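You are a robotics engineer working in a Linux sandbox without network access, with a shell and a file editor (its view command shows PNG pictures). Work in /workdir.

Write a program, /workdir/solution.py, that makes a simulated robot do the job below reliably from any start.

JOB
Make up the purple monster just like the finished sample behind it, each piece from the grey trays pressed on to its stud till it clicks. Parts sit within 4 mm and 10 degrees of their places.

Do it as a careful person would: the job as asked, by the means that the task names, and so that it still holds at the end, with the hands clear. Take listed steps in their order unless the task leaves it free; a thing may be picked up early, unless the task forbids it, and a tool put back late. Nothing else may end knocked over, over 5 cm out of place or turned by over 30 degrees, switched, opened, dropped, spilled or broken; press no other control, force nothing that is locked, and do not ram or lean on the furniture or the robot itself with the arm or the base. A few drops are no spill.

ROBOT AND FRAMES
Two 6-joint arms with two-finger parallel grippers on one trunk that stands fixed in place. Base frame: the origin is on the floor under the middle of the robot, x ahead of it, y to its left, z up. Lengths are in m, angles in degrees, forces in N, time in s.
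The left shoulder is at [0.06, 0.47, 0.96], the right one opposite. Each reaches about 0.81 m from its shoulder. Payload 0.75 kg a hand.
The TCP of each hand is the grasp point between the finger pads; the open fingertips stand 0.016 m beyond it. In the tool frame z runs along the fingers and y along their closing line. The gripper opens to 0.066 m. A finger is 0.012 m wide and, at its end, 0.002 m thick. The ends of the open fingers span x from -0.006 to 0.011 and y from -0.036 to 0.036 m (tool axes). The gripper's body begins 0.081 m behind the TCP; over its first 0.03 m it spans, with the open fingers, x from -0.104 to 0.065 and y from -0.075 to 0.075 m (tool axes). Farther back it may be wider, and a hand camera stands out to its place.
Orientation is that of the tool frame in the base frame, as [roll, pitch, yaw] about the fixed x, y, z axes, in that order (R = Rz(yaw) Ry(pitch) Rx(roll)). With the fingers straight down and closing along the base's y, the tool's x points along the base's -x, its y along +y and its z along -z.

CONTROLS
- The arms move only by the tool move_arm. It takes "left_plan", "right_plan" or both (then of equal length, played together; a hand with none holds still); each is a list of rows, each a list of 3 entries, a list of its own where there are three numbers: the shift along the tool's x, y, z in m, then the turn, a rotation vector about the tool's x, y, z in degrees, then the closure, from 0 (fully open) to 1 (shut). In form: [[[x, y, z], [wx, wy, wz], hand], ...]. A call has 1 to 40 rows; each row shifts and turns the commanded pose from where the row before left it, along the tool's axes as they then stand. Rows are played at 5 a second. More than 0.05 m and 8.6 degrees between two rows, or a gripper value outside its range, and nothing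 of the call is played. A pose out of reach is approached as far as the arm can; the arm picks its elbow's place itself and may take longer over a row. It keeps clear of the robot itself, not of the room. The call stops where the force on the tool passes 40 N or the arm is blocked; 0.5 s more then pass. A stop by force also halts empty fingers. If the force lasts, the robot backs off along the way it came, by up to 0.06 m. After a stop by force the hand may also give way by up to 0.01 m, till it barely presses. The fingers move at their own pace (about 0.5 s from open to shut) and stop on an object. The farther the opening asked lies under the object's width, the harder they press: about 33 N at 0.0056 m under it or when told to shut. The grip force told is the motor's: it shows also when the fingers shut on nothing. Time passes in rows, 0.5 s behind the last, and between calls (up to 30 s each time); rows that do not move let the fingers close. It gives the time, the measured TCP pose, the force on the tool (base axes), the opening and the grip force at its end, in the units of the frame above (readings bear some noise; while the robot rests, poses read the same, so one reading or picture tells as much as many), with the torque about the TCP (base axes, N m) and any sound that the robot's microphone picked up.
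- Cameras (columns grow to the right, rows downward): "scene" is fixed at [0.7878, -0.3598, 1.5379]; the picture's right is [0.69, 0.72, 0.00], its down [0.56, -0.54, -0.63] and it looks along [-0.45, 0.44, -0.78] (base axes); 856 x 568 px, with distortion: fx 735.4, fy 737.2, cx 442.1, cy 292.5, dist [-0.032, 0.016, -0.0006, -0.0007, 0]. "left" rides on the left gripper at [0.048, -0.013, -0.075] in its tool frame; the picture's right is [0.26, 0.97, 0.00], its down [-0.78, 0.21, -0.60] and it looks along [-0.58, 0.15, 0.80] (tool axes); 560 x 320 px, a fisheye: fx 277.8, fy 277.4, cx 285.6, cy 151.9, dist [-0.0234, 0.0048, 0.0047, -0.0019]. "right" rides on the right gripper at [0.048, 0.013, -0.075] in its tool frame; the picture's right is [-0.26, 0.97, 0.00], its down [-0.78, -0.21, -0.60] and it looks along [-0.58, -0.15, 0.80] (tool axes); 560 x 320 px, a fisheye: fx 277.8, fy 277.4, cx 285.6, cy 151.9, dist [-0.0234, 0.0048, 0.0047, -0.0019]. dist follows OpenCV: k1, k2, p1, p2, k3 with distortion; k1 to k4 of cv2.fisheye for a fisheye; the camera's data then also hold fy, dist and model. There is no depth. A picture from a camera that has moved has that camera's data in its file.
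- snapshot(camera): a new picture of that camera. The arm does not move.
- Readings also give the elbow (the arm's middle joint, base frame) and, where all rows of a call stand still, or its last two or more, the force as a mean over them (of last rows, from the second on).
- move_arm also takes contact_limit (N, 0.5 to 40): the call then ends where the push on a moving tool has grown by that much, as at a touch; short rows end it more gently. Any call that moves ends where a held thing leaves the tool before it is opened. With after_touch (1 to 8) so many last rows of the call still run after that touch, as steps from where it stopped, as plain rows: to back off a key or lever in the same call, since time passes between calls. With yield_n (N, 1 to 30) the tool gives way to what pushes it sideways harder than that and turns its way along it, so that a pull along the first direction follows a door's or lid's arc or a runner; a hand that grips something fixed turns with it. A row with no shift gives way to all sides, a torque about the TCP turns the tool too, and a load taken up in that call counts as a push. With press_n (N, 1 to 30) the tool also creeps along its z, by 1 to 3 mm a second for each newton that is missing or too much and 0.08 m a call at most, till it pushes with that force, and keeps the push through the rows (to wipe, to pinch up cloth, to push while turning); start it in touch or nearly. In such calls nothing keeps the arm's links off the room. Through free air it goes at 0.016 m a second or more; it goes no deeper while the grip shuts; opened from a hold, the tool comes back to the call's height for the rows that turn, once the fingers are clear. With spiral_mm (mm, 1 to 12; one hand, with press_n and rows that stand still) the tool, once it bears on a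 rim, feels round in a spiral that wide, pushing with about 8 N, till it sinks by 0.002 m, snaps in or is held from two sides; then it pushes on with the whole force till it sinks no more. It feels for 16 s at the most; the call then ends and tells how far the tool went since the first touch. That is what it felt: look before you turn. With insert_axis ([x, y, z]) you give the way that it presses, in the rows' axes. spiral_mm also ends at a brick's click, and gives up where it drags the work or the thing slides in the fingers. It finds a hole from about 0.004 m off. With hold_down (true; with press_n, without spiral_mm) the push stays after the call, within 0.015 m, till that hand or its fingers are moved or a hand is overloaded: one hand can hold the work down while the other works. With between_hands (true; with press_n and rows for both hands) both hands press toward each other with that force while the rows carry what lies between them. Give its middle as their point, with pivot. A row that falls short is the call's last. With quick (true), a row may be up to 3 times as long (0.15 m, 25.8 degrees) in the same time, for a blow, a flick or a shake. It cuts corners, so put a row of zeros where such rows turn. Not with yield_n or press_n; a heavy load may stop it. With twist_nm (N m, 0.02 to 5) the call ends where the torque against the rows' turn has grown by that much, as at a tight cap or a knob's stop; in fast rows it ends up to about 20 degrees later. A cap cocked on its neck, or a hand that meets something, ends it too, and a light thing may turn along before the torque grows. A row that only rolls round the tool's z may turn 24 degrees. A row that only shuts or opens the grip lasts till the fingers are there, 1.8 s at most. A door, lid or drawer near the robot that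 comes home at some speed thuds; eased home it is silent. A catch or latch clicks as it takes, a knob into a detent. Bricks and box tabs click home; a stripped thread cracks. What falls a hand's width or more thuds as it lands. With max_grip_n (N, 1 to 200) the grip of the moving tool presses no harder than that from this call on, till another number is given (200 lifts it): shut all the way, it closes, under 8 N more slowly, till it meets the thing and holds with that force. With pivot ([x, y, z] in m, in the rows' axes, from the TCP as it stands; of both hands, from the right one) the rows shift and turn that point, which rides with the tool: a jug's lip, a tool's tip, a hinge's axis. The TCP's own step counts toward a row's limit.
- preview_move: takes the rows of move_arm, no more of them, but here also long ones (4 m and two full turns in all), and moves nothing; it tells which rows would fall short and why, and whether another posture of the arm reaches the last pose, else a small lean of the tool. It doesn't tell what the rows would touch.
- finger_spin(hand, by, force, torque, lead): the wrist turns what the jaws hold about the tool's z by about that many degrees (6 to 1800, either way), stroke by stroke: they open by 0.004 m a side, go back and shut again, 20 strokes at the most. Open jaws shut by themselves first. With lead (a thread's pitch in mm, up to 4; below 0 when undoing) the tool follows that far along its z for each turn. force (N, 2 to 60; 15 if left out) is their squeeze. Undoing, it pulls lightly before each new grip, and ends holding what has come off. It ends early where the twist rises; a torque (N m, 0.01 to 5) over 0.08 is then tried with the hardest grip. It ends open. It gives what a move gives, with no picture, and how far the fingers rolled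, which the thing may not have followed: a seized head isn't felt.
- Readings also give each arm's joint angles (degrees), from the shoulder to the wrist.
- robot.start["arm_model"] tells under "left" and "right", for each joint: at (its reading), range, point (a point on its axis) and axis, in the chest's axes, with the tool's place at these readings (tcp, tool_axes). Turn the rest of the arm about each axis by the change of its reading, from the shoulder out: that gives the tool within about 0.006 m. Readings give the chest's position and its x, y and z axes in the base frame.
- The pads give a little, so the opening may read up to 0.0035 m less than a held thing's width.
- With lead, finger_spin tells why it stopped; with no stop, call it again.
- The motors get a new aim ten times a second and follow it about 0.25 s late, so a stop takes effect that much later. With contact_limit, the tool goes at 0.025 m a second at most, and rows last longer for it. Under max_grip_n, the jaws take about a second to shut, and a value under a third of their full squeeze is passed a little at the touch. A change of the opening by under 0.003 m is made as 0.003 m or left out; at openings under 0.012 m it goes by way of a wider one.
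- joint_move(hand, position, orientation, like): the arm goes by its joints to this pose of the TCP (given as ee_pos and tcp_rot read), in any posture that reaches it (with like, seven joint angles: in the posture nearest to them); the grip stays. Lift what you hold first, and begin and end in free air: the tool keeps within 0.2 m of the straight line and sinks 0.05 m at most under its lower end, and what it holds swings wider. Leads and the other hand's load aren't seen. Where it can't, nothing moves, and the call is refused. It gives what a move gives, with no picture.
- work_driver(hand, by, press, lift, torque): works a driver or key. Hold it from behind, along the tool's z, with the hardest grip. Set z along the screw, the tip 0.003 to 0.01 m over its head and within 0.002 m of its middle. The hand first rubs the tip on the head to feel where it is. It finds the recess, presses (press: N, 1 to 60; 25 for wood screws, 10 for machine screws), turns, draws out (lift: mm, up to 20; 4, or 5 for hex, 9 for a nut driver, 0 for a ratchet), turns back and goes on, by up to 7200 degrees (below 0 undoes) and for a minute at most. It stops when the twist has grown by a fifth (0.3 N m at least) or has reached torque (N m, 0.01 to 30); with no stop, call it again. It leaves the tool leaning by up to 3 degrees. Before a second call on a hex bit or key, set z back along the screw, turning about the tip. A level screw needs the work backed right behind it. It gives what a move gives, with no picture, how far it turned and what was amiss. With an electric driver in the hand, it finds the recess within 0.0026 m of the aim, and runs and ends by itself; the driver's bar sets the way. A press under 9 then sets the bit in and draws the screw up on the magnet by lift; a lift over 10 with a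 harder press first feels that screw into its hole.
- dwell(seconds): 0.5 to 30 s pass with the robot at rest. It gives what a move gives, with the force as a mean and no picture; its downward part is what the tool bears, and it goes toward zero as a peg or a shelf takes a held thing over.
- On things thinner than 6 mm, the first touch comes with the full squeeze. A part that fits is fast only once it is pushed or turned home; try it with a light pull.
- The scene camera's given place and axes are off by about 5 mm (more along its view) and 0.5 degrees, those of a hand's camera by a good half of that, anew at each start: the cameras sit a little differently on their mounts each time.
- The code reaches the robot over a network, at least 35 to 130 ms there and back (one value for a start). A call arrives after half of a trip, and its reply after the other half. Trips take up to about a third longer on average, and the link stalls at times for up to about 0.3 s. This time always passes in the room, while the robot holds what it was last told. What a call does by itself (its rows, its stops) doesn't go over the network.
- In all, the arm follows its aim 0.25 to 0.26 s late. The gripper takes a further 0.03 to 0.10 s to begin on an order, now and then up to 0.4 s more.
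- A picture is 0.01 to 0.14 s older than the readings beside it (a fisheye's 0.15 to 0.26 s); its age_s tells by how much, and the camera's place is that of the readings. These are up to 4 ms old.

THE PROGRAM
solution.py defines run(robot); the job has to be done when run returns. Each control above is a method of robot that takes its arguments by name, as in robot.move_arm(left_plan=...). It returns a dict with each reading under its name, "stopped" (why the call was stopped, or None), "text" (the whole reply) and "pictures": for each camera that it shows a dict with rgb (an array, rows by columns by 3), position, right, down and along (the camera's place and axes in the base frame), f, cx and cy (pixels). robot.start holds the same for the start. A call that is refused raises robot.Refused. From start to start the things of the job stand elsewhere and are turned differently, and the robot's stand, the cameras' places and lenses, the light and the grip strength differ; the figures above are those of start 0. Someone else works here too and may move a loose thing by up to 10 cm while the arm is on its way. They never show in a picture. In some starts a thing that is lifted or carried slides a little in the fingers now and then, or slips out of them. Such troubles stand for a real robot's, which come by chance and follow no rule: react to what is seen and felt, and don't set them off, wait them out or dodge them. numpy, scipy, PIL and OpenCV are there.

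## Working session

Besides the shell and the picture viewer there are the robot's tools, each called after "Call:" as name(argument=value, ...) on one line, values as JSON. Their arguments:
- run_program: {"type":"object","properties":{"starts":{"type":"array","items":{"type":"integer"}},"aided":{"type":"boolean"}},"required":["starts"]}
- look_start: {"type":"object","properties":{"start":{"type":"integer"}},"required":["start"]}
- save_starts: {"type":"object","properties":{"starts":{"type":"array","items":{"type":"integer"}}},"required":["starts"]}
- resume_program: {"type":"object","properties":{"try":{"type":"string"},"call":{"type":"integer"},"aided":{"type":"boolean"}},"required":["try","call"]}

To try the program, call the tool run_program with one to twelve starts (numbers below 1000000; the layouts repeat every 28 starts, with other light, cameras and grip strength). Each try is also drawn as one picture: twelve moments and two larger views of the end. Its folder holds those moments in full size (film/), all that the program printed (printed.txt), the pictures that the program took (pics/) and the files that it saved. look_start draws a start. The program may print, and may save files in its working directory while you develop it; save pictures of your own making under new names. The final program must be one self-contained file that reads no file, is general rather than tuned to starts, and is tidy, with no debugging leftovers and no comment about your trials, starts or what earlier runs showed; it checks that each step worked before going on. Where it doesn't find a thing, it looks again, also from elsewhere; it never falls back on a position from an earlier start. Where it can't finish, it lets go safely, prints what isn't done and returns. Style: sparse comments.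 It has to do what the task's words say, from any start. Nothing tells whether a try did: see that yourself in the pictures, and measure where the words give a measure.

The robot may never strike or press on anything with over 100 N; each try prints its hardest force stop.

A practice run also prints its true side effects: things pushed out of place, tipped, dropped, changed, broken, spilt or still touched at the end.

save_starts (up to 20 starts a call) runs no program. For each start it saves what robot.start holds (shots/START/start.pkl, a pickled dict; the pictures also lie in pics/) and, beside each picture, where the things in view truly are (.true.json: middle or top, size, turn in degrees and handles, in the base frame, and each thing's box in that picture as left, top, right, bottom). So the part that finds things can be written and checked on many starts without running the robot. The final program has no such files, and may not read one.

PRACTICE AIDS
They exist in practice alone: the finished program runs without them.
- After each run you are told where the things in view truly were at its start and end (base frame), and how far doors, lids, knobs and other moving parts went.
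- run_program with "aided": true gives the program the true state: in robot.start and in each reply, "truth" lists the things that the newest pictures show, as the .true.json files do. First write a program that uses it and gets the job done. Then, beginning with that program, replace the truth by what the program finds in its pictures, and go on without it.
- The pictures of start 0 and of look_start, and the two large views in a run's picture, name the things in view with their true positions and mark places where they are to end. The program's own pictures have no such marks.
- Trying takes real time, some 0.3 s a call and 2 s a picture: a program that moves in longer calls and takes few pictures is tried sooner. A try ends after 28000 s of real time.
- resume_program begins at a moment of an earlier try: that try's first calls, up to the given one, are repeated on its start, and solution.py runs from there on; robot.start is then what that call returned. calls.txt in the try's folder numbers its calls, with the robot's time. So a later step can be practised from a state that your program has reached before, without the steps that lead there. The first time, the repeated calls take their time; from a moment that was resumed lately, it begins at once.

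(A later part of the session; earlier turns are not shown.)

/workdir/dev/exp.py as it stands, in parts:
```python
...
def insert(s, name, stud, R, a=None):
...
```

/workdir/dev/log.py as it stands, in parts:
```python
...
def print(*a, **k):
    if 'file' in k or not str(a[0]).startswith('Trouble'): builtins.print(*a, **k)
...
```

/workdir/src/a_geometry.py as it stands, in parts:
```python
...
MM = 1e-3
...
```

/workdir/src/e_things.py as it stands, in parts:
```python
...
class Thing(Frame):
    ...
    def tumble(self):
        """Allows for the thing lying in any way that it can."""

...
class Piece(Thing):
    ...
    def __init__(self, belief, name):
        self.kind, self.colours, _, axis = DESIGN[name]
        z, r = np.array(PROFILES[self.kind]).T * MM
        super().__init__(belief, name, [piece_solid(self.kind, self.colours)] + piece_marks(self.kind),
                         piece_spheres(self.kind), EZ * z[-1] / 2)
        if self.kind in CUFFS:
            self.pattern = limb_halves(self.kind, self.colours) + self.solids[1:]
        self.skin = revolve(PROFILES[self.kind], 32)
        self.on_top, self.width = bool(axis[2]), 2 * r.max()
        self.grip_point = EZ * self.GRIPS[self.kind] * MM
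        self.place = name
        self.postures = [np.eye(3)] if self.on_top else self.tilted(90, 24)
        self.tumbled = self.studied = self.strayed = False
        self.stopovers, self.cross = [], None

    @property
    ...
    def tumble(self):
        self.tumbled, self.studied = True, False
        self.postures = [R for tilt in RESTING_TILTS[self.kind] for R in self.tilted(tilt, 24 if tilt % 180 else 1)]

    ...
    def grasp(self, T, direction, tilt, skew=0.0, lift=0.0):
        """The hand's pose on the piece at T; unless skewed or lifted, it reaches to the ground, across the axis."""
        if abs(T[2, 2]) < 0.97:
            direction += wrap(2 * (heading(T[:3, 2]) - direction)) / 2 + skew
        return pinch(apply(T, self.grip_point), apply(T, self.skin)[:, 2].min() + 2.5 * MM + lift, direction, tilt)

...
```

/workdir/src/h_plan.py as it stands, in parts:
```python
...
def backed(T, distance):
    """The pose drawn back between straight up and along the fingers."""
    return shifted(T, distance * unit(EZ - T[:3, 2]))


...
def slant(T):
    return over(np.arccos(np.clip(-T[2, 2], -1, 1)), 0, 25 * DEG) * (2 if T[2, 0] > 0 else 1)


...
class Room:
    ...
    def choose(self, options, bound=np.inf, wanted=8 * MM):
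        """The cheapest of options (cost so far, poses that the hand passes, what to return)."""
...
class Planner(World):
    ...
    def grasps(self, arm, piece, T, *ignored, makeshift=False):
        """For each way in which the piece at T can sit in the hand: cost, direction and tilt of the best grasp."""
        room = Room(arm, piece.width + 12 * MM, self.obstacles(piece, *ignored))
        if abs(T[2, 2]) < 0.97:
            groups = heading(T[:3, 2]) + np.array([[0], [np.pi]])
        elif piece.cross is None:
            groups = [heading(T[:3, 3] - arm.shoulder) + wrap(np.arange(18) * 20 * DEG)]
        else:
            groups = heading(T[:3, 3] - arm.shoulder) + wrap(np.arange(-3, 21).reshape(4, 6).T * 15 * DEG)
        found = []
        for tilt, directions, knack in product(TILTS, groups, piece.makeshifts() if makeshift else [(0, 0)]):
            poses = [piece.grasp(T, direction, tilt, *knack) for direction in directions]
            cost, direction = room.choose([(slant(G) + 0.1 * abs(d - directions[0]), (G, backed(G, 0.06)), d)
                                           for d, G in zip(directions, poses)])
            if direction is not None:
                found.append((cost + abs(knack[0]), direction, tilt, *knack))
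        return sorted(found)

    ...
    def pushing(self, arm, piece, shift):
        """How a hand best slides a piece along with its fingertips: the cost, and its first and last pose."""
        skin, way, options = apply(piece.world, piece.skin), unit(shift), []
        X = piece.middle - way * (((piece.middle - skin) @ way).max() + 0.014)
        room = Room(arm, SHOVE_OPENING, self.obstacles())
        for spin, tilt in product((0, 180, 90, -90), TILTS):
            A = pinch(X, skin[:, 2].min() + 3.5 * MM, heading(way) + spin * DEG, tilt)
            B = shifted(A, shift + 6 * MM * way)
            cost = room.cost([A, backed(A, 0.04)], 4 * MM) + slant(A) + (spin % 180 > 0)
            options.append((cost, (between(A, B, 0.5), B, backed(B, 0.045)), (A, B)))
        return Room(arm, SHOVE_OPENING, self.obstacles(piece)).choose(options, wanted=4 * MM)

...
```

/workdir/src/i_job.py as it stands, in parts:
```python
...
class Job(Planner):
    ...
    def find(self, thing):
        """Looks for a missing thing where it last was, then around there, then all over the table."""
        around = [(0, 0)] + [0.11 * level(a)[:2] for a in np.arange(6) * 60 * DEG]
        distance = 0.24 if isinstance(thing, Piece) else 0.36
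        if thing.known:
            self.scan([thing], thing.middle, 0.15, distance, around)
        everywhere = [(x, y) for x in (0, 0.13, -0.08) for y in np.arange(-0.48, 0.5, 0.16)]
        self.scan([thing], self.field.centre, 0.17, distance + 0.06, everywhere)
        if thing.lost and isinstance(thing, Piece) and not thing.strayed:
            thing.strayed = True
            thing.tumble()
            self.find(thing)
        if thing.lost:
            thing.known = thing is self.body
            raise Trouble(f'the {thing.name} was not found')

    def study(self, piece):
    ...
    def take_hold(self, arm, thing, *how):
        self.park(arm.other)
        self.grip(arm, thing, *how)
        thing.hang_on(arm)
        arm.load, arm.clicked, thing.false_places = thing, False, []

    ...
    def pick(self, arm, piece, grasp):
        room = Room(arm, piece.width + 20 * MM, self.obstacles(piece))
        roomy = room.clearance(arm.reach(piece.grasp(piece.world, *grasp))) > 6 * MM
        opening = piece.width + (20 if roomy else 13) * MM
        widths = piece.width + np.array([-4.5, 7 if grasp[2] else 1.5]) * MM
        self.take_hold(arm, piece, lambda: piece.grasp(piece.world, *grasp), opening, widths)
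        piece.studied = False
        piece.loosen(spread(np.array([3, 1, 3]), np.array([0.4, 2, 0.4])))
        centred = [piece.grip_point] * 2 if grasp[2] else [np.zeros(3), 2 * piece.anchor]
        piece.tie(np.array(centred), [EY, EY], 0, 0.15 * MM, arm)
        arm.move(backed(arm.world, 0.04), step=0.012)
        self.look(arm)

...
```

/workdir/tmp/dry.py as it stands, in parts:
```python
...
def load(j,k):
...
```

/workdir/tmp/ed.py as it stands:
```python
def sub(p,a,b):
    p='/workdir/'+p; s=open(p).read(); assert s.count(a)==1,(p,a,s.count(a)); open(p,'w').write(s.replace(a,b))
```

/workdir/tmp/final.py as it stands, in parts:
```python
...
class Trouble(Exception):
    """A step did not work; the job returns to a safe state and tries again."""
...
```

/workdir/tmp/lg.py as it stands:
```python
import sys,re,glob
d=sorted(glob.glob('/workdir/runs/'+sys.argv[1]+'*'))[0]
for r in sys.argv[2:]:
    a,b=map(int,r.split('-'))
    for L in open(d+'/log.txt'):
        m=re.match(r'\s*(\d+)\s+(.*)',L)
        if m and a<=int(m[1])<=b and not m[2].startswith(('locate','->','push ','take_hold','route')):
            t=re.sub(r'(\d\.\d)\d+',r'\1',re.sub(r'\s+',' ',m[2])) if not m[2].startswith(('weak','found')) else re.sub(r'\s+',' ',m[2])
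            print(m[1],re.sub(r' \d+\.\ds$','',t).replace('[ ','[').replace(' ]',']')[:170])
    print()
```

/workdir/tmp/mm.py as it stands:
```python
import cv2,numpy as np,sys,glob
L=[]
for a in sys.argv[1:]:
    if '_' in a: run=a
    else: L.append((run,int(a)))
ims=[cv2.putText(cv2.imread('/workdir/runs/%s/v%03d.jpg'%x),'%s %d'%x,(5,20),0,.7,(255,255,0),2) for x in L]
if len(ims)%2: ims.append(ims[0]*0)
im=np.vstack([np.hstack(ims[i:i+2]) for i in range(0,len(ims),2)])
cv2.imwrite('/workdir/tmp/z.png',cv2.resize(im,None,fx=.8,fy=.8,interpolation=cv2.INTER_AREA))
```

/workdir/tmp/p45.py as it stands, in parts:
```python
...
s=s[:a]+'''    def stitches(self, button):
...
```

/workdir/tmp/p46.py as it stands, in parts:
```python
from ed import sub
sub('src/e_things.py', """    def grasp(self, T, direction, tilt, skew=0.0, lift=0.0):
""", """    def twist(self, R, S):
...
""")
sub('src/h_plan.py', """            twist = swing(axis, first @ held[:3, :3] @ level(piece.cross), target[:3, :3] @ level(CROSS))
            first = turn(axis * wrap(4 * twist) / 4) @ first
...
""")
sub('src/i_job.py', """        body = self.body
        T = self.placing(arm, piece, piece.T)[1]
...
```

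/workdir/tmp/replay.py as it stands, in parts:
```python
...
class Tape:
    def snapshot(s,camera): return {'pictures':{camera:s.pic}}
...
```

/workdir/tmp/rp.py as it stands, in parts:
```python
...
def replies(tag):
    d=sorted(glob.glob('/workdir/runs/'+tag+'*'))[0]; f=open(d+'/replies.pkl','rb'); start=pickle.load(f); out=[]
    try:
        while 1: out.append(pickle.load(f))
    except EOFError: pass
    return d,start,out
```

```bash
cd /workdir; python tmp/lg.py 041_start135 690-830 | cut -c1-170 | head -120; ls runs/041_start135 | head -30
```

```text
693 look 191 left <288 50 969 h5 t0> tool 0.3 0.1 body 0.3 -0.2
695 look 192 left <290 208 967 h4 t0> tool 0.5 0.2 body 0.1 -0.0
697 look 193 left <288 375 968 h-1 t0> tool 0.1 0.1 body 0.0 0.1
699 look 194 left <289 534 968 h-1 t0> tool 0.1 0.1 body 0.0 0.1
701 look 195 left <284 698 967 h-5 t0> tool 0.1 0.0 body 0.0 0.0
704 look 196 right <415 -245 969 h-3 t0> tool 0.0 0.0 body 0.0 -0.0
706 look 197 right <415 -85 969 h-3 t0> tool 0.0 0.0 body 0.0 0.0
709 look 198 left <416 53 975 h0 t1> tool 0.5 0.1 body 0.3 -0.1
711 cross blue button d247 on
711 look 199 left <417 212 966 h-1 t0> tool 0.7 0.1 body 0.0 -0.1
713 look 200 left <420 371 968 h4 t0> tool 0.1 0.0 body 0.0 -0.0
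715 look 201 left <418 539 969 h-5 t0> tool 0.1 0.1 body 0.0 -0.0
717 look 202 left <415 693 969 h-0 t0> tool 0.0 0.0 body 0.0 -0.0
720 look 203 right <206 -251 967 h1 t0> tool 0.2 0.1 body 0.2 -0.0
722 look 204 right <207 -91 969 h1 t0> tool 0.2 0.0 body 0.3 -0.0
726 look 205 left <206 58 970 h-3 t0> tool 0.3 0.1 body 0.3 0.0
728 look 206 left <207 217 968 h-6 t0> tool 0.1 0.1 body 0.2 -0.0
730 look 207 left <211 365 968 h7 t1> tool 0.2 0.1 body 0.1 0.0
732 look 208 left <209 529 969 h5 t0> tool 0.1 0.1 body 0.0 0.0
734 look 209 left <207 686 966 h4 t0> tool 0.1 0.0 body 0.0 0.0
734 TROUBLE the orange button was not found
734 recover
736 advance nose False
736 present nose
736 pick left nose [1.7 -0.2 0 0]
739 look 210 left <342 -64 834 h97 t15> tool 0.3 0.1 body 0.1 -0.0
741 weak: first small eye 0.99 [1. 0.4]
741 look 211 left <341 -69 799 h97 t15> tool 0.1 0.0 body 0.0 -0.0
743 arrive [-1.0 -0.0 0.2] 1
746 look 212 left <342 -69 815 h97 t15> tool 0.4 0.1 body 0.1 -0.0 held [-0.6 0.0 -0.8] 0.5 misfit [-119.6 242.2 0.9]
746 in hand [0.6 0.0 20.2] [0.2 0. -0.9] w 0.0
746 press_on left nose
748 cross blue button d159 on world -15 body 4
748 look 213 left <317 184 859 h-48 t14> tool 0.3 0.2 body 0.4 0.1 held [-0.0 0.0 -0.0] 0.7 misfit [-4.9 3.3 44.6]
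750 weak: yellow-footed leg 0.93 [0.86 0.]
750 cross blue button d138 on world -14 body 5
750 look 214 left <314 189 834 h-48 t14> tool 0.1 0.1 body 0.2 0.0 held [-0.0 0.0 -0.2] 0.5 misfit [-0.2 0.5 20.1]
751 arrive [0.4 0.1 0.1] 1
752 weak: yellow-footed leg 0.95 [0.86 0.]
752 cross blue button d128 on world -15 body 4
752 look 215 left <314 189 823 h-48 t14> tool 0.1 0.1 body 0.4 -0.2 held [-0.0 0.0 -0.0] 0.4 misfit [-0.6 -0.7 9.1]
755 arrive [0.2 -0.0 0.1] 3
756 weak: yellow-footed leg 0.94 [0.82 0.]
756 cross blue button d128 on world -14 body 5
756 look 216 left <314 188 823 h-48 t15> tool 0.1 0.1 body 0.4 0.2 held [0.0 -0.0 0.0] 0.6 misfit [0.1 0.3 8.9]
757 pushed [-0.0 0.4 4.1] F [0.9 -1.1 4.] [-1.6 -0.1 -0.3] 
758 pushed [1.3 -0.0 0.5] F [2.4 -1.5 5.9] [-0.2 -0.2 0.] 
759 pushed [1.1 0.0 0.2] F [-0.4 0.9 11.6] [-0.8 0. 0.8] 
760 pushed [0.8 -0.2 -0.7] F [1.9 -1.4 13.8] [0.6 -0.5 -0.2] snap
760 withdraw left nose
764 cross blue button d158 on world -16 body 4
764 look 217 left <317 187 858 h-47 t15> tool 0.1 0.2 body 0.5 -0.3
764 advance big eye False
764 study big eye
767 look 218 right <328 -127 827 h52 t20> tool 0.2 0.0 body 0.0 0.0
767 compare [0. 0. 1.] 230 by 61
769 look 219 right <372 -112 828 h158 t20> tool 0.1 0.0 body 0.0 -0.0
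769 compare [0. 0. 1.] 220 by 88
769 found: big eye 0.90 [0.97 1.]
769 studied [346.3 -101.2 765.7] [0.0 -0.0 1.]
769 present big eye
769 pick left big eye [-1.1 0.3 0 0]
773 look 220 left <342 -93 835 h-63 t20> tool 0.4 0.0 body 0.1 -0.0
775 look 221 left <343 -97 799 h-63 t20> tool 0.3 0.0 body 0.2 0.0
777 arrive [-0.3 0.4 -0.0] 1
780 weak: big eye 0.92 [0.42 0.9]
780 look 222 left <344 -96 817 h-63 t21> tool 0.3 0.0 body 0.1 0.0 held [-0.4 0.0 -0.8] 2.1 misfit [-130.3 226.2 1.7]
780 in hand [6.5 0.0 19.4] [-0.3 -0. -0.9] w 0.0
780 press_on left big eye
782 cross blue button d144 on world -14 body 6
782 look 223 left <298 163 861 h-67 t20> tool 0.4 0.1 body 0.6 0.1 held [-0.3 -0.0 -0.2] 4.4 misfit [0.4 -3.4 45.3]
784 cross blue button d126 on world -14 body 5
784 look 224 left <297 162 834 h-67 t17> tool 0.2 0.1 body 0.3 -0.0 held [-0.1 -0.0 -0.0] 1.1 misfit [1.3 -1.3 18.4]
785 arrive [-0.3 -0.4 -0.2] 1
786 cross blue button d119 on world -15 body 4
786 look 225 left <297 159 824 h-68 t17> tool 0.2 0.0 body 0.2 -0.1 held [-0.1 -0.0 0.0] 0.6 misfit [0.3 0.5 8.6]
787 pushed [0.4 0.2 2.7] F [0. 0.7 2.5] [1.6 -0.1 -1.] 
788 pushed [0.1 0.2 0.9] F [1.3 0.7 7.9] [1.2 0.5 0.] 
789 pushed [0.5 0.1 0.4] F [1.3 -0.6 9.5] [1. 0.8 0.] 
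790 pushed [0.4 -0.0 -0.1] F [-0.2 0.9 12.8] [0.9 0.4 0.2] snap
790 withdraw left big eye
794 cross blue button d146 on world -14 body 5
794 look 226 left <295 166 858 h-68 t18> tool 0.4 0.2 body 0.4 0.2
794 advance first small eye False
794 present first small eye
794 pick left first small eye [-0.1 0 0 0]
796 look 227 left <268 -85 835 h-10 t1> tool 0.3 0.1 body 0.4 0.0
798 look 228 left <268 -85 797 h-10 t0> tool 0.1 0.0 body 0.1 0.0
803 arrive [2.7 -1.6 7.9] 4
803 TROUBLE the fingers missed the first small eye
803 recover
806 advance first small eye True
810 look 229 right <240 -84 878 h2 t0> tool 0.1 0.1 body 0.3 -0.2
810 study first small eye
812 look 230 right <257 -85 834 h2 t0> tool 0.1 0.0 body 0.1 0.0
812 compare [0. 0. 1.] 142 by 43
814 look 231 right <291 -89 825 h167 t20> tool 0.4 0.1 body 0.2 0.0
814 compare [0. 0. 1.] 124 by 14
814 found: first small eye 0.90 [1. 0.64]
814 studied [263.9 -84.4 764.0] [-0.0 0. 1.]
814 present first small eye
814 pick left first small eye [0.1 0 0 0]
819 look 232 left <266 -84 834 h10 t0> tool 0.3 0.1 body 0.3 -0.2
821 look 233 left <267 -85 798 h10 t0> tool 0.1 0.0 body 0.1 -0.0
826 arrive [3.4 -1.1 7.8] 4
826 TROUBLE the fingers missed the first small eye
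826 recover
829 advance first small eye True

calls.txt
film
film.png
log.txt
pics
printed.txt
replies.pkl
solution.py
state0102.pkl
state0124.pkl
state0134.pkl
state0145.pkl
state0188.pkl
state0214.pkl
state0259.pkl
state0316.pkl
state0356.pkl
state0380.pkl
state0420.pkl
state0464.pkl
state0518.pkl
state0566.pkl
state0605.pkl
state0736.pkl
state0764.pkl
state0794.pkl
state0806.pkl
state0829.pkl
state0852.pkl
state0875.pkl
```

```bash
cd /workdir; sed -n 115,123p runs/041_start135/calls.txt | cut -c1-400; sed -n 374,379p runs/041_start135/calls.txt | cut -c1-400; cat dev/log.py | head -90
```

```text
115 306.7 s move_arm
116 306.8 s snapshot
117 317.1 s move_arm
118 318.6 s move_arm
119 318.7 s snapshot
120 320.9 s move_arm
121 322.7 s move_arm
122 323.8 s move_arm
123 325.8 s move_arm
374 880.6 s snapshot
375 882.8 s move_arm
376 885.2 s move_arm
377 888.5 s move_arm
378 889.6 s move_arm
379 891.6 s move_arm
cv2.setNumThreads(1)
class Dev: n = 0; calls = 0; depth = 0; f = None; job = None; truth = {}; t0 = time.time(); draw = True; last = None
def log(*a):
    if Dev.f is None: Dev.f = open('log.txt', 'w')
    print('%4d' % Dev.calls, ' ' * Dev.depth + ' '.join(str(x) for x in a), file=Dev.f, flush=True)
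def show(x):
    if isinstance(x, Thing): return x.name
    if isinstance(x, Arm): return x.side
    if isinstance(x, np.ndarray) and x.shape == (4, 4):
        return '<%.0f %.0f %.0f h%.0f t%.0f>' % (*(x[:3, 3] / MM), heading(-x[:3, 0] if x[2, 2] < 0 else x[:3, 0]) / DEG, np.degrees(np.arccos(min(1, abs(x[2, 2])))))
    if isinstance(x, (list, tuple)): return '[' + ' '.join(show(y) for y in x[:4]) + ']'
    if isinstance(x, (float, np.floating)): return '%.3g' % x
    if isinstance(x, np.ndarray): return np.array2string(x, precision=3)
    return '' if callable(x) or isinstance(x, View) else str(x)
def trace(cls, name, after=None):
    f = getattr(cls, name)
    def g(self, *a, **k):
        log(name, *[show(x) for x in a]); Dev.depth += 1; t = time.process_time()
        try:
            r = f(self, *a, **k)
            if r is not None and not isinstance(r, View): log('->', show(r), '%.1fs' % (time.process_time() - t))
            if after: after(self, *a)
            return r
        except Trouble as e:
            if not getattr(e, 'told', 0): log('TROUBLE', e); e.told = 1
            raise
        except Exception as e:
            if not getattr(e, 'told', 0): log('Traceback', traceback.format_exc()); e.told = 1
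            raise
        finally: Dev.depth -= 1
    setattr(cls, name, g)
def inhand(j, arm, piece, *a): log('in hand', piece.T[:3, 3] / MM, piece.T[:3, 2], 'w', arm.width)
trace(Job, 'study', lambda j, p: log('studied', p.middle / MM, p.world[:3, 2]))
for n in 'freeing shove survey find take_hold set_down present hold_down press_on push withdraw recover advance route station handle inspect'.split():
    if hasattr(Job, n): trace(Job, n)
trace(Job, 'pick', inhand)
Dev.sc = Dev.sh = None
_capture, _agreement, _edges = Sight.capture, Sight.agreement, View.edges
def capture(self, thing): r = Dev.sc[thing] = _capture(self, thing); Dev.last = self; return r
def agreement(self, thing): r = Dev.sh[thing] = _agreement(self, thing); return r
Sight.capture, Sight.agreement = capture, agreement
_settle = World.settle
def settle(self, arm, view, things):
    outer = Dev.sc, Dev.sh; sc, sh = Dev.sc, Dev.sh = {}, {}; r = _settle(self, arm, view, things); Dev.sc, Dev.sh = outer
    weak = ['%s %s %s' % (t.name, '-' if sc[t] is None else '%.2f' % sc[t], np.array(sh[t])) for t in sc if (sh[t] and min(sh[t]) < .5) or len(things) == 1]
    if weak: log('  weak:' if len(things) > 1 else '  found:', '; '.join(weak))
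    lost = [t.name for t in sc if t.lost]
    if lost: log('  LOST', lost)
    return r
World.settle = settle
_locate = Sight.locate
def locate(self, thing, centre, reach, penalty):
    r = _locate(self, thing, centre, reach, penalty)
    if reach < .04 and r[0] > .35: log('  locate', thing.name, '%.2f' % r[0], r[2] / MM, r[1][:, 2])
    return r
Sight.locate = locate
_look = World.look
def look(self, arm, *needed):
    T0, b0, t = arm.world, self.body.world, time.process_time(); p = arm.load if isinstance(arm.load, Piece) else None; h0 = p.T if p else None; Dev.n += 1; n = Dev.n; Dev.last = None
    try: return _look(self, arm, *needed)
    finally:
        d, e = inverse(T0) @ arm.world, inverse(b0) @ self.body.world
        txt = ' held %s %.1f misfit %s' % ((p.T - h0)[:3, 3] / MM, apart(p.T, h0)[1] / DEG, self.misfit(p) / MM) if p and p.parent is arm else ''
        log('look %d %s %s tool %.1f %.1f body %.1f %.1f%s %.1fs' % (n, arm.side, show(arm.world), norm(d[:3, 3]) / MM, norm(turn_of(d)) / DEG, norm(e[:2, 3]) / MM, turn_of(e)[2] / DEG, txt, time.process_time() - t))
        if Dev.last and Dev.draw: draw(Dev.last, 'v%03d.jpg' % n)
World.look = look
_take = Arm.take
def take(self, reply): self.reply = reply; _take(self, reply)
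Arm.take = take
_compare = Sight.compare
def compare(self, piece):
    s = _compare(self, piece); ax = np.array(piece.postures)[:, :, 2]; k = s.argmax(); log('  compare', ax[k], '%.0f by %.0f' % (s[k], s[k] - s[ax @ ax[k] < .8].max())); return s
Sight.compare = compare
_stitches = Sight.stitches
def stitches(self, b):
    r = _stitches(self, b); T = inverse(self.camera.world) @ b.world
    if b.parent is self.camera.parent:
        U = self.view.project(apply(T, square(2.1 * MM, 0.35 * MM).reshape(-1, 1, 3) + revolve([(12, x) for x in (2, 2.7, 3.4, 4.1)], 48))); w = np.fft.rfft(1 - sample(self.view.hsv[1], U).reshape(-1, 4, 48).mean(1)) / 48; w = w[np.abs(w[:, 4]).argmax()]
        log('  waves %.2f %.2f' % (unit(T[:3, 3]) @ T[:3, 2], sample(self.view.mask(*b.colours), U).mean()), (np.abs(w[1:6]) * 1000).round().astype(int), 'own %.0f' % (wrap(-np.angle(w[4])) / 4 / DEG))
    if norm(T[:3, 3]) < .26 and (r is not None or b.parent):
        a = None if r is None else heading(b.world[:3, :3] @ level(r)) - CROSS; f = lambda x: round(float(wrap(4 * x) / 4 / DEG))
        log('  cross', b.name, 'd%.0f' % (norm(T[:3, 3]) / MM), 'held' if isinstance(b.parent, Arm) else 'on' if b.fixed else 'loose', *([] if r is None else ['world', f(a), 'body', f(a - heading(Dev.job.body.world[:3, 0]))]))
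    return r
Sight.stitches = stitches
_arrive = Arm.arrive
def arrive(self, T, direction, point=np.zeros(3), **k):
    c = Dev.calls; r = _arrive(self, T, direction, point, **k); log('arrive', (apply(self.world, point) - apply(T, point)) / MM, Dev.calls - c); return r
Arm.arrive = arrive
_creep = Arm.creep
def creep(self, aims):
```

```bash
cd /workdir; python tmp/mm.py 041_start135 227 228 230 231 35 96; python - <<'E'
import pickle
R=pickle.load(open('/workdir/runs/041_start135/replies.pkl','rb'))
print(type(R),len(R))
for i in (119,120,121,130,131,375,376,377):
    r=R[i-1] if isinstance(R,list) else R[i]
    try: print(i, {k:r[k] for k in r if k.startswith('left') and 'joint' not in k or k=='stopped'})
    except Exception as e: print(i,r)
E
```

```text
<class 'dict'> 24Traceback (most recent call last):
  File "<stdin>", line 5, in <module>
KeyError: 119
```

View /workdir/tmp/z.png

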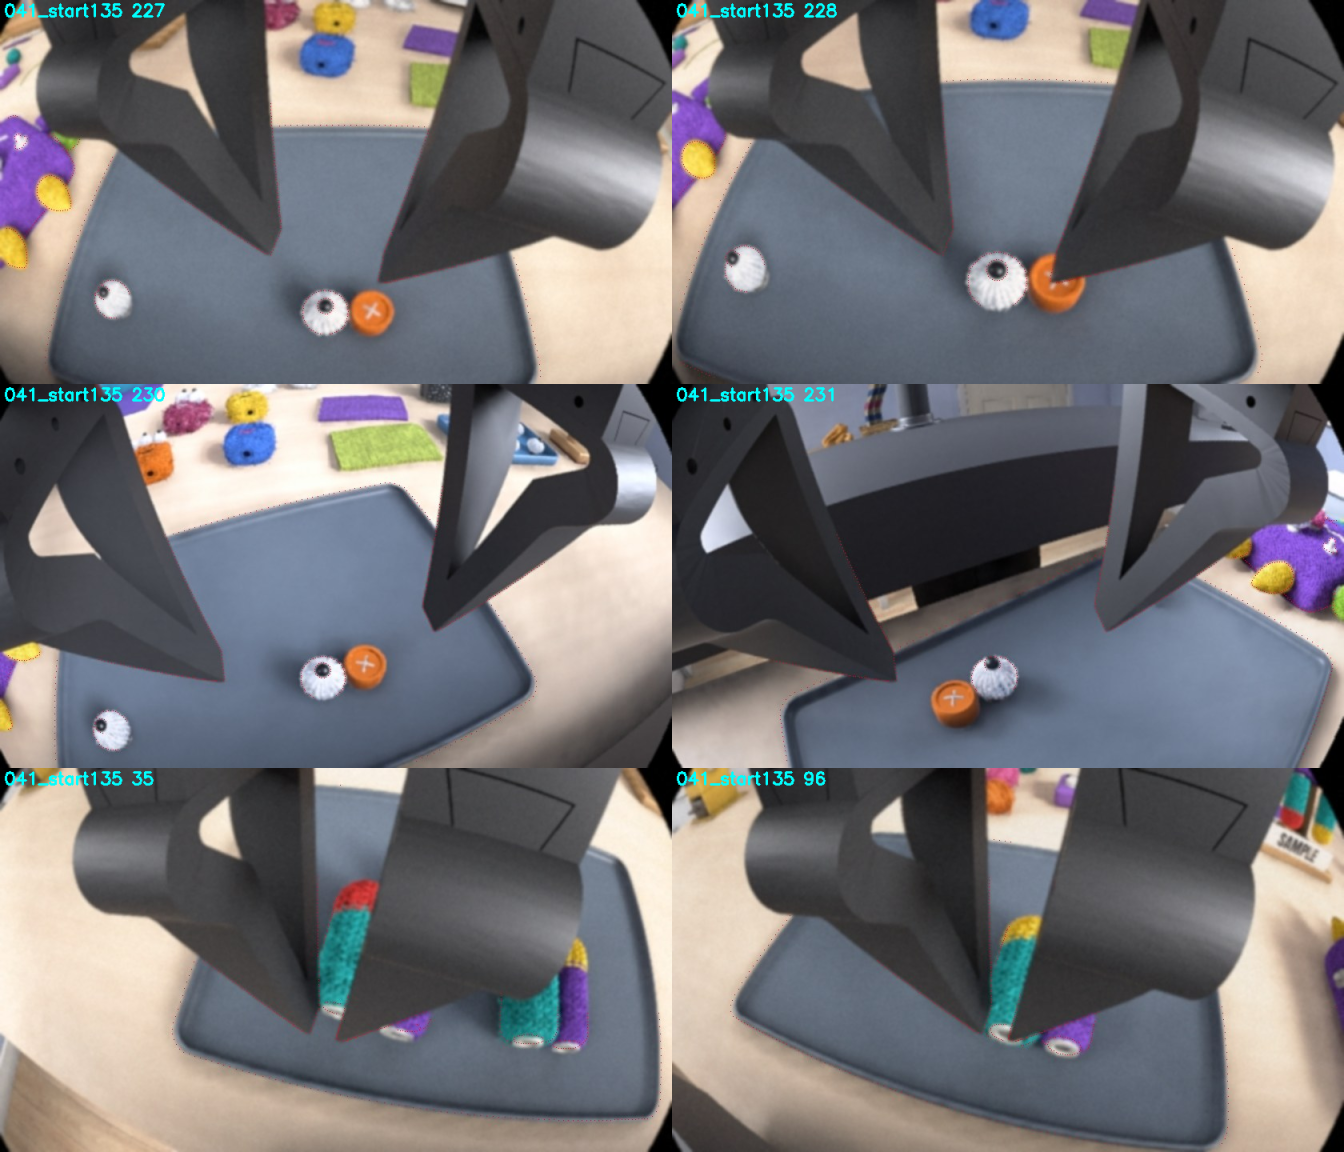

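```bash
cd /workdir; grep -n "orange" runs/041_start135/log.txt | cut -c1-220 | head -50; cp solution.py tmp/sol_crowd.py; cat > solution.py <<'E'
import cv2
def run(robot):
    print(robot.start['text'])
    for c in ('scene','left','right'):
        cv2.imwrite('z_%s.png'%c, robot.snapshot(camera=c)['pictures'][c]['rgb'][...,::-1])
E
```

```text
43:  24    locate orange button 0.71 [ 271.81 -138.38  760.  ] [0. 0. 1.]
44:  24    found: orange button 1.00 [1.]
78:  58   cross orange button d243 loose world 6 body 39
89:  73   cross orange button d210 loose world 6 body 38
91:  73 shove right orange button [<275 -163 775 h97 t10> <270 -120 775 h97 t10>]
94:  82    locate orange button 0.71 [ 266.76 -105.82  763.8 ] [-0.5   0.87  0.  ]
95:  82    found: orange button 0.93 [1.]
98:  82 CROWDED orange button False [ 266.23 -105.44  765.49] [-0.53  0.82  0.23] gap 0.7
240: 218     weak: orange button 0.52 [0.21]
241: 218     LOST ['orange button']
566: 569    locate orange button 0.63 [ 264.4 -105.   763.8] [-0.26  0.97  0.  ]
567: 569    found: orange button 0.89 [0.95]
574: 573     weak: orange button 0.76 [0.45]
585: 578      weak: orange button 0.21 [0.]
586: 578      LOST ['orange button']
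622: 605 advance orange button False
623: 605  find orange button
624: 609     locate orange button 0.59 [ 263.96 -105.11  763.8 ] [-1.  0.  0.]
626: 609     locate orange button 0.59 [ 263.97 -105.06  763.8 ] [-1.  0.  0.]
628: 613     locate orange button 0.50 [ 265.47 -102.13  763.8 ] [-0.87  0.5   0.  ]
630: 613     locate orange button 0.43 [ 264.97 -102.8   763.8 ] [-0.87  0.5   0.  ]
631: 615     locate orange button 0.38 [ 263.97 -103.63  763.8 ] [0.5  0.87 0.  ]
633: 617     locate orange button 0.59 [ 262.47 -105.13  763.8 ] [-0.26  0.97  0.  ]
635: 617     locate orange button 0.55 [ 261.97 -105.06  763.8 ] [-0.26  0.97  0.  ]
639: 625     locate orange button 0.52 [ 265.48 -105.13  763.8 ] [0. 1. 0.]
641: 625     locate orange button 0.45 [ 265.11 -105.21  763.8 ] [0. 1. 0.]
655: 656     locate orange button 0.56 [ 263.94 -106.6   763.8 ] [ 0.26 -0.97  0.  ]
657: 656     locate orange button 0.50 [ 264.61 -106.21  763.8 ] [ 0.26 -0.97  0.  ]
658: 658     locate orange button 0.59 [ 263.93 -105.11  763.8 ] [-0.5   0.87  0.  ]
660: 658     locate orange button 0.59 [ 264.61 -105.21  763.8 ] [-0.5   0.87  0.  ]
661: 662     locate orange button 0.48 [ 263.93 -103.62  763.8 ] [0.26 0.97 0.  ]
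663: 662     locate orange button 0.42 [ 264.61 -104.21  763.8 ] [0.5  0.87 0.  ]
668: 670   find orange button
669: 673      locate orange button 0.56 [ 263.91 -105.12  763.8 ] [-1.  0.  0.]
671: 673      locate orange button 0.56 [ 263.92 -105.12  763.8 ] [-1.  0.  0.]
673: 677      locate orange button 0.50 [ 265.41 -103.63  763.8 ] [-0.71  0.71  0.  ]
675: 677      locate orange button 0.44 [ 264.92 -104.36  763.8 ] [-0.5   0.87  0.  ]
676: 679      locate orange button 0.38 [ 263.91 -103.63  763.8 ] [0.5  0.87 0.  ]
678: 681      locate orange button 0.58 [ 262.41 -105.14  763.8 ] [-0.26  0.97  0.  ]
680: 681      locate orange button 0.54 [ 261.92 -105.12  763.8 ] [-0.26  0.97  0.  ]
684: 689      locate orange button 0.50 [ 265.41 -105.14  763.8 ] [0. 1. 0.]
686: 689      locate orange button 0.45 [ 266.61 -105.21  763.8 ] [0. 1. 0.]
697: 711      locate orange button 0.39 [617.11 214.79 763.8 ] [0. 1. 0.]
701: 720      locate orange button 0.57 [ 265.39 -106.61  763.8 ] [ 0.26 -0.97  0.  ]
703: 720      locate orange button 0.51 [ 264.61 -106.21  763.8 ] [ 0.26 -0.97  0.  ]
704: 722      locate orange button 0.58 [ 263.88 -105.11  763.8 ] [-1.  0.  0.]
706: 722      locate orange button 0.56 [ 264.61 -105.21  763.8 ] [-0.5   0.87  0.  ]
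707: 726      locate orange button 0.50 [ 263.88 -103.61  763.8 ] [0.26 0.97 0.  ]
709: 726      locate orange button 0.43 [ 264.61 -104.21  763.8 ] [-1.  0.  0.]
714: 734    TROUBLE the orange button was not found
```

Call:
resume_program(try="041_start135", call=121)

```text
start 135: the program ran to its end; ended at 323 s after 3 calls; force stops 1, the hardest at 41 N; side effects: monster left leg is still touched; monster left leg does not stay where it was left; picture: runs/042_start135/film.png
truly, at the start (base frame, m): monster body middle [0.406, 0.2, 0.771], turned 57.0 degrees; monster big eye middle [0.349, -0.131, 0.766], turned -83.0 degrees; monster nose middle [0.342, -0.077, 0.762], turned -83.0 degrees; monster small eye middle [0.248, 0.027, 0.765], turned -83.0 degrees; monster belly button middle [0.255, -0.028, 0.76], turned -83.0 degrees; monster horn middle [0.363, 0.564, 0.765], turned 88.0 degrees; monster ear middle [0.327, 0.037, 0.766], turned -83.0 degrees; monster yellow-handed arm middle [0.285, 0.427, 0.764], turned -89.0 degrees; monster red-footed leg middle [0.282, 0.592, 0.767], turned -89.0 degrees; monster small eye middle [0.262, -0.082, 0.765], turned -83.0 degrees; monster belly button middle [0.269, -0.137, 0.76], turned -83.0 degrees; monster horn middle [0.365, 0.469, 0.765], turned 88.0 degrees; monster ear middle [0.335, -0.022, 0.766], turned -83.0 degrees; monster red-handed arm middle [0.282, 0.537, 0.764], turned -89.0 degrees; monster yellow-footed leg middle [0.285, 0.482, 0.767], turned -89.0 degrees; face tray middle [0.299, -0.052, 0.755], turned -83.0 degrees
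truly, at the end (base frame, m): monster body middle [0.347, 0.164, 0.771], turned 75.0 degrees; monster big eye middle [0.346, -0.097, 0.766], turned -92.0 degrees; monster nose middle [0.342, -0.076, 0.762], turned -84.0 degrees; monster small eye middle [0.248, 0.027, 0.765], turned -83.0 degrees; monster belly button middle [0.258, -0.06, 0.76], turned -83.0 degrees; monster horn middle [0.315, 0.523, 0.765], turned 162.0 degrees; monster ear middle [0.327, 0.038, 0.766], turned -86.0 degrees; monster yellow-handed arm middle [0.285, 0.458, 0.764], turned -91.0 degrees; monster red-footed leg middle [0.281, 0.564, 0.771], turned -95.0 degrees; monster small eye middle [0.262, -0.082, 0.765], turned -83.0 degrees; monster belly button middle [0.265, -0.103, 0.76], turned -71.0 degrees; monster horn middle [0.365, 0.469, 0.765], turned -18.0 degrees; monster ear middle [0.331, 0.014, 0.766], turned -90.0 degrees; monster red-handed arm middle [0.277, 0.535, 0.764], turned -96.0 degrees; monster yellow-footed leg middle [0.285, 0.482, 0.767], turned -89.0 degrees; limb tray middle [0.312, 0.508, 0.755], turned -89.0 degrees
time_s: 322.7
left_ee_pos: [0.2429, 0.5659, 0.7794]
left_tcp_rot: [179.0, -14.9, -179.1]
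left_contact_force: [-2.8, -1.5, 5.9]
left_ft_torque: [0.03, -0.18, -0.08]
left_grip_width: 0.0084
left_grasp_force: 1.8
left_joint angles: [-21.8, 11.8, 0.0, 142.0, -9.6, 40.3, -12.9]
left_elbow: [0.1711, 0.5141, 1.2419]
right_ee_pos: [0.2736, -0.4461, 0.9402]
right_tcp_rot: [179.3, 0.4, 178.5]
right_contact_force: [-0.2, 0.3, -0.2]
right_ft_torque: [0.01, -0.01, -0.05]
right_grip_width: 0.0657
right_grasp_force: 0.1
right_joint angles: [5.8, -22.9, 0.0, 136.3, 0.7, 66.1, 7.0]
right_elbow: [-0.0011, -0.476, 1.26]
left joints allow a turn about the tool's z of: [160.0, -190.0]
chest position: [-0.0001, -0.0001, 0.96]
chest axes: [[1.0, 0.0, 0.0001], [0.0, 1.0, 0.0002], [-0.0001, -0.0002, 1.0]]
stops so far: 1, the hardest at 41 N
stopped in row 7 (left hand): the force on the tool passed its limit at 41 N (the readings are from after the stop); the commanded pose is now the measured one
```

```bash
cd /workdir; cp -r src old/src11; python - <<'E'
import sys; sys.path.insert(0,'tmp')
from ed import sub
sub('src/i_job.py','''        if thing.lost and isinstance(thing, Piece) and not thing.strayed:
            thing.strayed = True
            thing.tumble()
            self.find(thing)
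        if thing.lost:
            thing.known = thing is self.body
            raise Trouble(f'the {thing.name} was not found')
''','''        if not thing.lost:
            return
        thing.false_places = []
        if not isinstance(thing, Piece) or thing.strayed:
            thing.known = thing is self.body
            raise Trouble(f'the {thing.name} was not found')
        thing.strayed = True
        thing.tumble()
        self.find(thing)
''')
sub('src/i_job.py','''        self.take_hold(arm, piece, lambda: piece.grasp(piece.world, *grasp), opening, widths)
        piece.studied = False
''','''        piece.misses.append(grasp[0])
        self.take_hold(arm, piece, lambda: piece.grasp(piece.world, *grasp), opening, widths)
        piece.studied, piece.misses = False, []
''')
sub('src/e_things.py','''        self.stopovers, self.cross = [], None
''','''        self.stopovers, self.misses, self.cross = [], [], None
''')
sub('src/h_plan.py','''            cost, direction = room.choose([(slant(G) + 0.1 * abs(d - directions[0]), (G, backed(G, 0.06)), d)
                                           for d, G in zip(directions, poses)])
''','''            bias = 0.1 * np.abs(directions - directions[0]) + sum(np.cos(directions - d) ** 2 for d in piece.misses)
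            cost, direction = room.choose([(slant(G) + more, (G, backed(G, 0.06)), d)
                                           for more, d, G in zip(bias, directions, poses)])
''')
sub('src/h_plan.py','''.max() + 0.014)''','''.max() + 0.018)''')
sub('src/h_plan.py','''shift + 6 * MM * way)''','''shift + 9 * MM * way)''')
E
cat tmp/dry4.py; cat tmp/a6.py | head -40; for r in 103 130 132; do echo == $r; grep -n "TROUBLE\|STOPPED\|freeing\| shove " runs/041_start$r/log.txt | cut -c1-170 | awk -F: '$1>118'; done
```

```text
# pieces put next to other things
from dry import *
import io,contextlib,collections
_shove=Job.shove
def shove(s,arm,piece,poses):
    _shove(s,arm,piece,poses); piece.lost=False; piece.tumbled=False
    piece.T=shifted(piece.T,-6*MM*unit((poses[1]-poses[0])[:3,3])+np.r_[R.normal(size=2)*.003,0])
Job.shove=shove
def crowd(j,rng,p):
    for _ in range(3000):
        o=rng.choice([q for q in j.pieces if q is not p and not q.fixed]); c=p.middle
        if norm(o.middle-c)>.12: continue
        X=o.middle+level(rng.random()*6.3)*rng.uniform(.015,.06)
        T=p.resting(turn(EZ*rng.normal()*15*DEG)@p.world[:3,:3],np.r_[X[:2],j.ground(X)])
        if 0<gap_between(moved(T,p.balls),j.obstacles(p)) and gap_between(moved(T,p.balls),moved(o.world,o.balls))<3*MM:
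            p.T=T; log('MOVED',p.name,'to',o.name,show(T)); return
for seed in map(int,sys.argv[1:]):
    k=seed%28; R=np.random.default_rng(seed)
    Dev.f=open(f'/workdir/tmp/dry{seed}.txt','w'); Dev.calls=0; t0=time.time(); j=Job(Fake(k)); load(j,k); j.survey=lambda:None; j.inspect=lambda:[]
    for p in R.choice(j.pieces,5,replace=False): crowd(j,R,p)
    with contextlib.redirect_stdout(io.StringIO()): j.work()
    Dev.f.flush(); L=open(f'/workdir/tmp/dry{seed}.txt').read()
    print(seed,[p.name for p in j.pieces if not p.fixed] or '','d%d r%d s%d %.0fs'%(L.count('handle'),L.count('set_down'),L.count(' shove '),time.time()-t0),dict(collections.Counter(l.split(None,1)[1].strip()[8:60] for l in L.splitlines() if 'TROUBLE' in l or 'Traceback' in l)) or '',flush=True)
exec(open('a5.py').read().split("print(j.grasps")[0])
for q in j.pieces:
    if 'leg' in q.name or 'arm' in q.name: q.known=False; q.lost=True
arm=j.left
print('makeshift',j.grasps(arm,p,p.world,makeshift=True)[:2])
for c,o,s in j.slides(p):
    b=o.T;o.T=shifted(b,s); g=j.grasps(j.left,p,p.world); o.T=b
    skin,way=apply(o.world,o.skin),unit(s); X=o.middle-way*(((o.middle-skin)@way).max()+.014); room=Room(arm,.008,j.obstacles()); ok=[]
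    for spin,tilt in product(range(0,360,30),(0,10,20,30,37,45,52,-15,-30,-45)):
        A=pinch(X,skin[:,2].min()+3.5*MM,heading(way)+spin*DEG,tilt*DEG); cc=room.cost([A,backed(A,.04)],4*MM)
        if cc<99: ok.append((round(float(cc),1),spin,tilt))
    print('%.1f'%c,o.name,(s/MM).round(),'%.1f'%g[0][0] if g else None,sorted(ok)[:4])
== 103
129: 119  freeing red-handed arm
131: 119  shove left red-footed leg [<408 687 773 h1 t0> <464 687 773 h1 t0>]
351: 366  freeing yellow-handed arm
353: 366  shove left yellow-footed leg [<413 608 773 h0 t0> <469 608 773 h0 t0>]
== 130
137: 109  freeing red-handed arm
139: 109  shove left red-footed leg [<314 579 773 h1 t0> <370 580 773 h1 t0>]
359: 334  freeing yellow-handed arm
361: 334  shove left yellow-footed leg [<320 497 773 h3 t0> <376 500 773 h3 t0>]
753: 684   TROUBLE the big eye sits badly in the hand
== 132
129: 112  freeing red-handed arm
131: 112  shove left red-footed leg [<328 578 773 h-3 t0> <384 575 773 h-3 t0>]
361: 362  freeing yellow-handed arm
363: 362  shove left yellow-footed leg [<327 497 773 h-2 t0> <383 495 773 h-2 t0>]
```

```bash
cd /workdir; cat src/a_geometry.py | sed -n 100,284p
```

```text
def between(A, B, share):
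    R = turn(turn_of(B[:3, :3] @ A[:3, :3].T) * share) @ A[:3, :3]
    return pose(R, A[:3, 3] + (B[:3, 3] - A[:3, 3]) * share)


def apart(A, B):
    return norm(A[:3, 3] - B[:3, 3]), norm(turn_of(A[:3, :3].T @ B[:3, :3]))


def stepped(A, B, length, angle):
    """Poses from A to B in steps of no more than this length and angle; A is left out."""
    count = int(np.max(np.divide(apart(A, B), (length, angle)))) + 1
    return [between(A, B, (k + 1) / count) for k in range(count)]


def spheres(points, radius):
    return np.c_[np.reshape(points, (-1, 3)), np.broadcast_to(radius, len(points))]


def moved(T, balls):
    return np.hstack([apply(T, balls[:, :3]), balls[:, 3:]])


def gap_between(balls, others):
    return (cdist(balls[:, :3], others[:, :3]) - balls[:, 3:] - others[:, 3]).min(initial=1.0)


def revolve(profile, n):
    """Points of a body turned about z; the profile lists (z, radius) in mm."""
    z, r = np.array(profile, float).T * MM
    a = np.arange(n) * 2 * np.pi / n
    return np.c_[np.outer(r, np.cos(a)).ravel(), np.outer(r, np.sin(a)).ravel(), np.repeat(z, n)]


def corners(xs, ys, zs):
    return np.array([(x, y, z) for x in xs for y in ys for z in zs]) * MM


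class Solid:
    """A convex part, in the frame of its owner; one with a facing is a small mark, seen only from that side."""

    def __init__(self, points, colours=(), rough=None, noise=0.5, facing=None, fuzz=0.0):
        self.points, self.colours, self.noise, self.facing, self.fuzz = points, tuple(colours), noise, facing, fuzz
        self.planes = np.unique(ConvexHull(points if rough is None else rough).equations.round(6), axis=0)
        self.centre = (points.min(0) + points.max(0)) / 2
        self.radius = norm(points - self.centre).max()

    def hides(self, eye, X, margin, beyond=False):
        """Which of the sight lines from eye to the points X pass through this part."""
        hidden = np.zeros(len(X), bool)
        near = norm(np.cross(unit(X - eye), self.centre - eye)) < self.radius + margin
        if near.any():
            slope = (X[near] - eye) @ self.planes[:, :3].T + 1e-12
            t = (margin - self.planes[:, :3] @ eye - self.planes[:, 3]) / slope
            enter = np.where(slope < 0, t, 0).max(1)
            hidden[near] = enter < np.minimum(np.where(slope > 0, t, 9).min(1), 9 if beyond else 1)
        return hidden

    def faces(self, toward):
        return self.facing is None or toward @ self.facing > (-0.1 if self.colours == ('black',) else 0.2)

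    def outside(self, X):
        return (self.planes[:, :3] @ X.reshape(-1, 3).T + self.planes[:, 3:]).max(0).reshape(X.shape[:-1])

    @cached_property
    def balls(self):
        """Small spheres strewn over a part with few corners."""
        X = np.concatenate([np.linspace(a, b, 8) for a, b in combinations(self.points, 2)])
        return spheres(X[np.unique((X / 0.012).round(), axis=0, return_index=True)[1]], 4 * MM)


# ---------------------------------------------------------------- shapes

# Outlines of the pieces in mm, from the socket to the far end.
PROFILES = {
    'leg': [(.3, 7.9), (.4, 10.6), (2.3, 12.6), (5, 13.3), (48, 13.2), (51.7, 13.5), (55, 12.2), (57.8, 9.8),
            (59.5, 6.6), (60.3, 3.3), (60.7, .3)],
    'arm': [(.3, 5.9), (.5, 8), (1.9, 9.6), (4, 10.3), (47, 10.6), (49.7, 10), (52.1, 8.8), (54.1, 7.1),
            (55.3, 4.8), (56, 2.4), (56.5, .3)],
    'horn': [(0, 6), (1.1, 8.2), (4, 9.9), (8, 10.5), (16, 10.3), (24.2, 8.7), (32.1, 5.5), (38.8, 1.9), (40.9, .4)],
    'ear': [(.2, 5.9), (1, 8.2), (3, 11), (7.8, 12.4), (13, 12.6), (16.5, 11.8), (19.7, 10.4), (22.4, 8.4),
            (24.3, 5.7), (25.4, 2.9), (26, .3)],
    'big eye': [(.3, 5.7), (2.5, 8.5), (5.2, 10.8), (8.5, 12.7), (12.3, 13), (15.8, 11.6), (18.7, 9.4),
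                (21.3, 6.9), (23, 3.6), (23.5, .3)],
    'small eye': [(.3, 5.3), (4.7, 7.7), (6.9, 9.3), (9.7, 10.1), (12.5, 9.9), (15.1, 8.9), (17.2, 7.1),
                  (19, 5.1), (20.1, 2.7), (20.5, .3)],
    'nose': [(.4, 5.1), (3.4, 7.6), (5.5, 8.5), (7.9, 8.8), (10.3, 8.5), (12.5, 7.7), (14.5, 6.4), (15.8, 4.4),
             (16.7, 2.3), (17, .3)],
    'button': [(0, 8.5), (1.5, 9.5), (10.5, 9.8), (12, 8.5)],
}

CUFFS = {'leg': 42, 'arm': 37}
PUPILS = {'big eye': (22, 3.6), 'small eye': (19.6, 3.4)}
RING = (-0.3, 6.7)
# The stitched cross of a button stands like an x on the body.
CROSS = 45 * DEG
RESTING_TILTS = {'leg': [90], 'arm': [90], 'horn': [90, 0], 'ear': [90, 0], 'nose': [90, 0], 'button': [90, 0, 180],
                 'big eye': [90, 0, 45, 125], 'small eye': [90, 0, 45, 125]}

# The sample: each piece's kind and colours, and its stud on the body (mm; y toward the head, z up).
DESIGN = {
    'yellow-handed arm': ('arm', ('purple', 'yellow'), (-58.7, -16.9, 20.7), -EX),
    'red-handed arm': ('arm', ('purple', 'red'), (58.7, -16.9, 20.7), EX),
    'red-footed leg': ('leg', ('teal', 'red'), (-25, -71.8, 20.7), -EY),
    'yellow-footed leg': ('leg', ('teal', 'yellow'), (25, -71.8, 20.7), -EY),
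    'first horn': ('horn', ('yellow',), (-25.1, 71.8, 20.7), EY),
    'second horn': ('horn', ('yellow',), (25.1, 71.8, 20.7), EY),
    'first ear': ('ear', ('green',), (-58.7, 35.5, 20.7), -EX),
    'second ear': ('ear', ('green',), (58.7, 35.5, 20.7), EX),
    'blue button': ('button', ('blue',), (-19.05, -42.6, 45), EZ),
    'orange button': ('button', ('orange',), (19.05, -42.6, 45), EZ),
    'nose': ('nose', ('pink',), (0, 5.6, 45), EZ),
    'big eye': ('big eye', ('white',), (0, 40.8, 45), EZ),
    'first small eye': ('small eye', ('white',), (-34.1, 29.6, 44.6), EZ),
    'second small eye': ('small eye', ('white',), (34.1, 29.6, 44.6), EZ),
}


def stud_pose(name):
    return pose(axes_along(DESIGN[name][3]), np.array(DESIGN[name][2]) * MM)


def cushion(around, rings):
    def power(x, e):
        return np.sign(x) * np.abs(x) ** e

    def warp(a, e):
        return np.arctan2(power(np.sin(a), e), power(np.cos(a), e))

    u, w = np.meshgrid(warp(np.arange(around) * 2 * np.pi / around, 2.2), warp(np.linspace(-1.55, 1.55, rings), 1.4))
    ring = power(np.cos(w.ravel()), 0.48)
    return np.c_[57.26 * ring * power(np.cos(u.ravel()), 0.17), 71.53 * ring * power(np.sin(u.ravel()), 0.17),
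                 20.69 + 22.16 * power(np.sin(w.ravel()), 0.48)] * MM


def turned(profile, colours, T=np.eye(4), **options):
    return Solid(apply(T, revolve(profile, 32)), colours, apply(T, revolve(profile, 10)), **options)


def stud_solids(name):
    T = stud_pose(name)
    return [turned(profile, ['not purple'], T, noise=0.4, facing=T[:3, 2])
            for profile in ([(-1.2, 6.7), (0, 6.4)], [(0, 2.77), (5.9, 2.77), (7.2, 1.57)])]


def piece_solid(kind, colours, T=np.eye(4)):
    return turned(PROFILES[kind], colours, T, noise=0.8 if kind in PUPILS else 0.5)


def limb_halves(kind, colours, T=np.eye(4)):
    profile = PROFILES[kind]
    cuff = [(CUFFS[kind], np.interp(CUFFS[kind], *np.array(profile).T))]
    return [turned([p for p in profile if p < cuff[0]] + cuff, colours[:1], T),
            turned(cuff + [p for p in profile if p > cuff[0]], colours[1:], T)]


def piece_marks(kind):
    marks = [turned([(RING[0], RING[1]), (RING[0] + 0.6, RING[1])], ['white'], noise=0.6, facing=-EZ)]
    if kind in PUPILS:
        z, r = PUPILS[kind]
        dome = [(z + r * np.sin(a), r * np.cos(a)) for a in np.linspace(-0.6, 1.5, 7)]
        marks.append(turned(dome, ['black'], facing=EZ))
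    return marks


def finger_solids(side):
    """One finger with its carriage, measured from the middle of its pad's face."""
    blade = np.r_[corners((-2, 7.85), (.1, 2.4), [16.9]), corners((-23.7, 20.7), (6, 27.8), [-45])]
    carriage = corners((-28, 22), (4, 50), (-42, -85))
    return [Solid(blade * [1, side, 1], ['dark'], noise=0.4), Solid(carriage * [1, side, 1])]


def tray_solid():
    bend = [np.sign(level(a)) * [118, 78, 0] + 12 * level(a) for a in (np.arange(24) + 0.5) * 15 * DEG]
    return Solid(np.r_[np.array(bend) + 10 * EZ, np.array(bend) * [0.985, 0.98, 1]] * MM, ['grey'], noise=2.0)


CUSHION = Solid(cushion(64, 21), ['purple'], cushion(24, 9), noise=1.0, fuzz=0.55 * MM)
COLLAR = revolve([RING, (RING[0] + 1.5, RING[1])], 24)
FINGERTIP = corners((-2, 7.85), [0], [16.9])
FINGERS = {side: finger_solids(side) for side in (-1, 1)}
HOUSING = [Solid(corners((-30, 30), (-75, 75), (-78, -135))),
           Solid(np.r_[corners((-104, 65), (-40, 40), [-72]), corners((-150, 65), (-40, 40), (-110, -170))]),
           Solid(corners((-45, 45), (-45, 45), (-130, -260)))]
```

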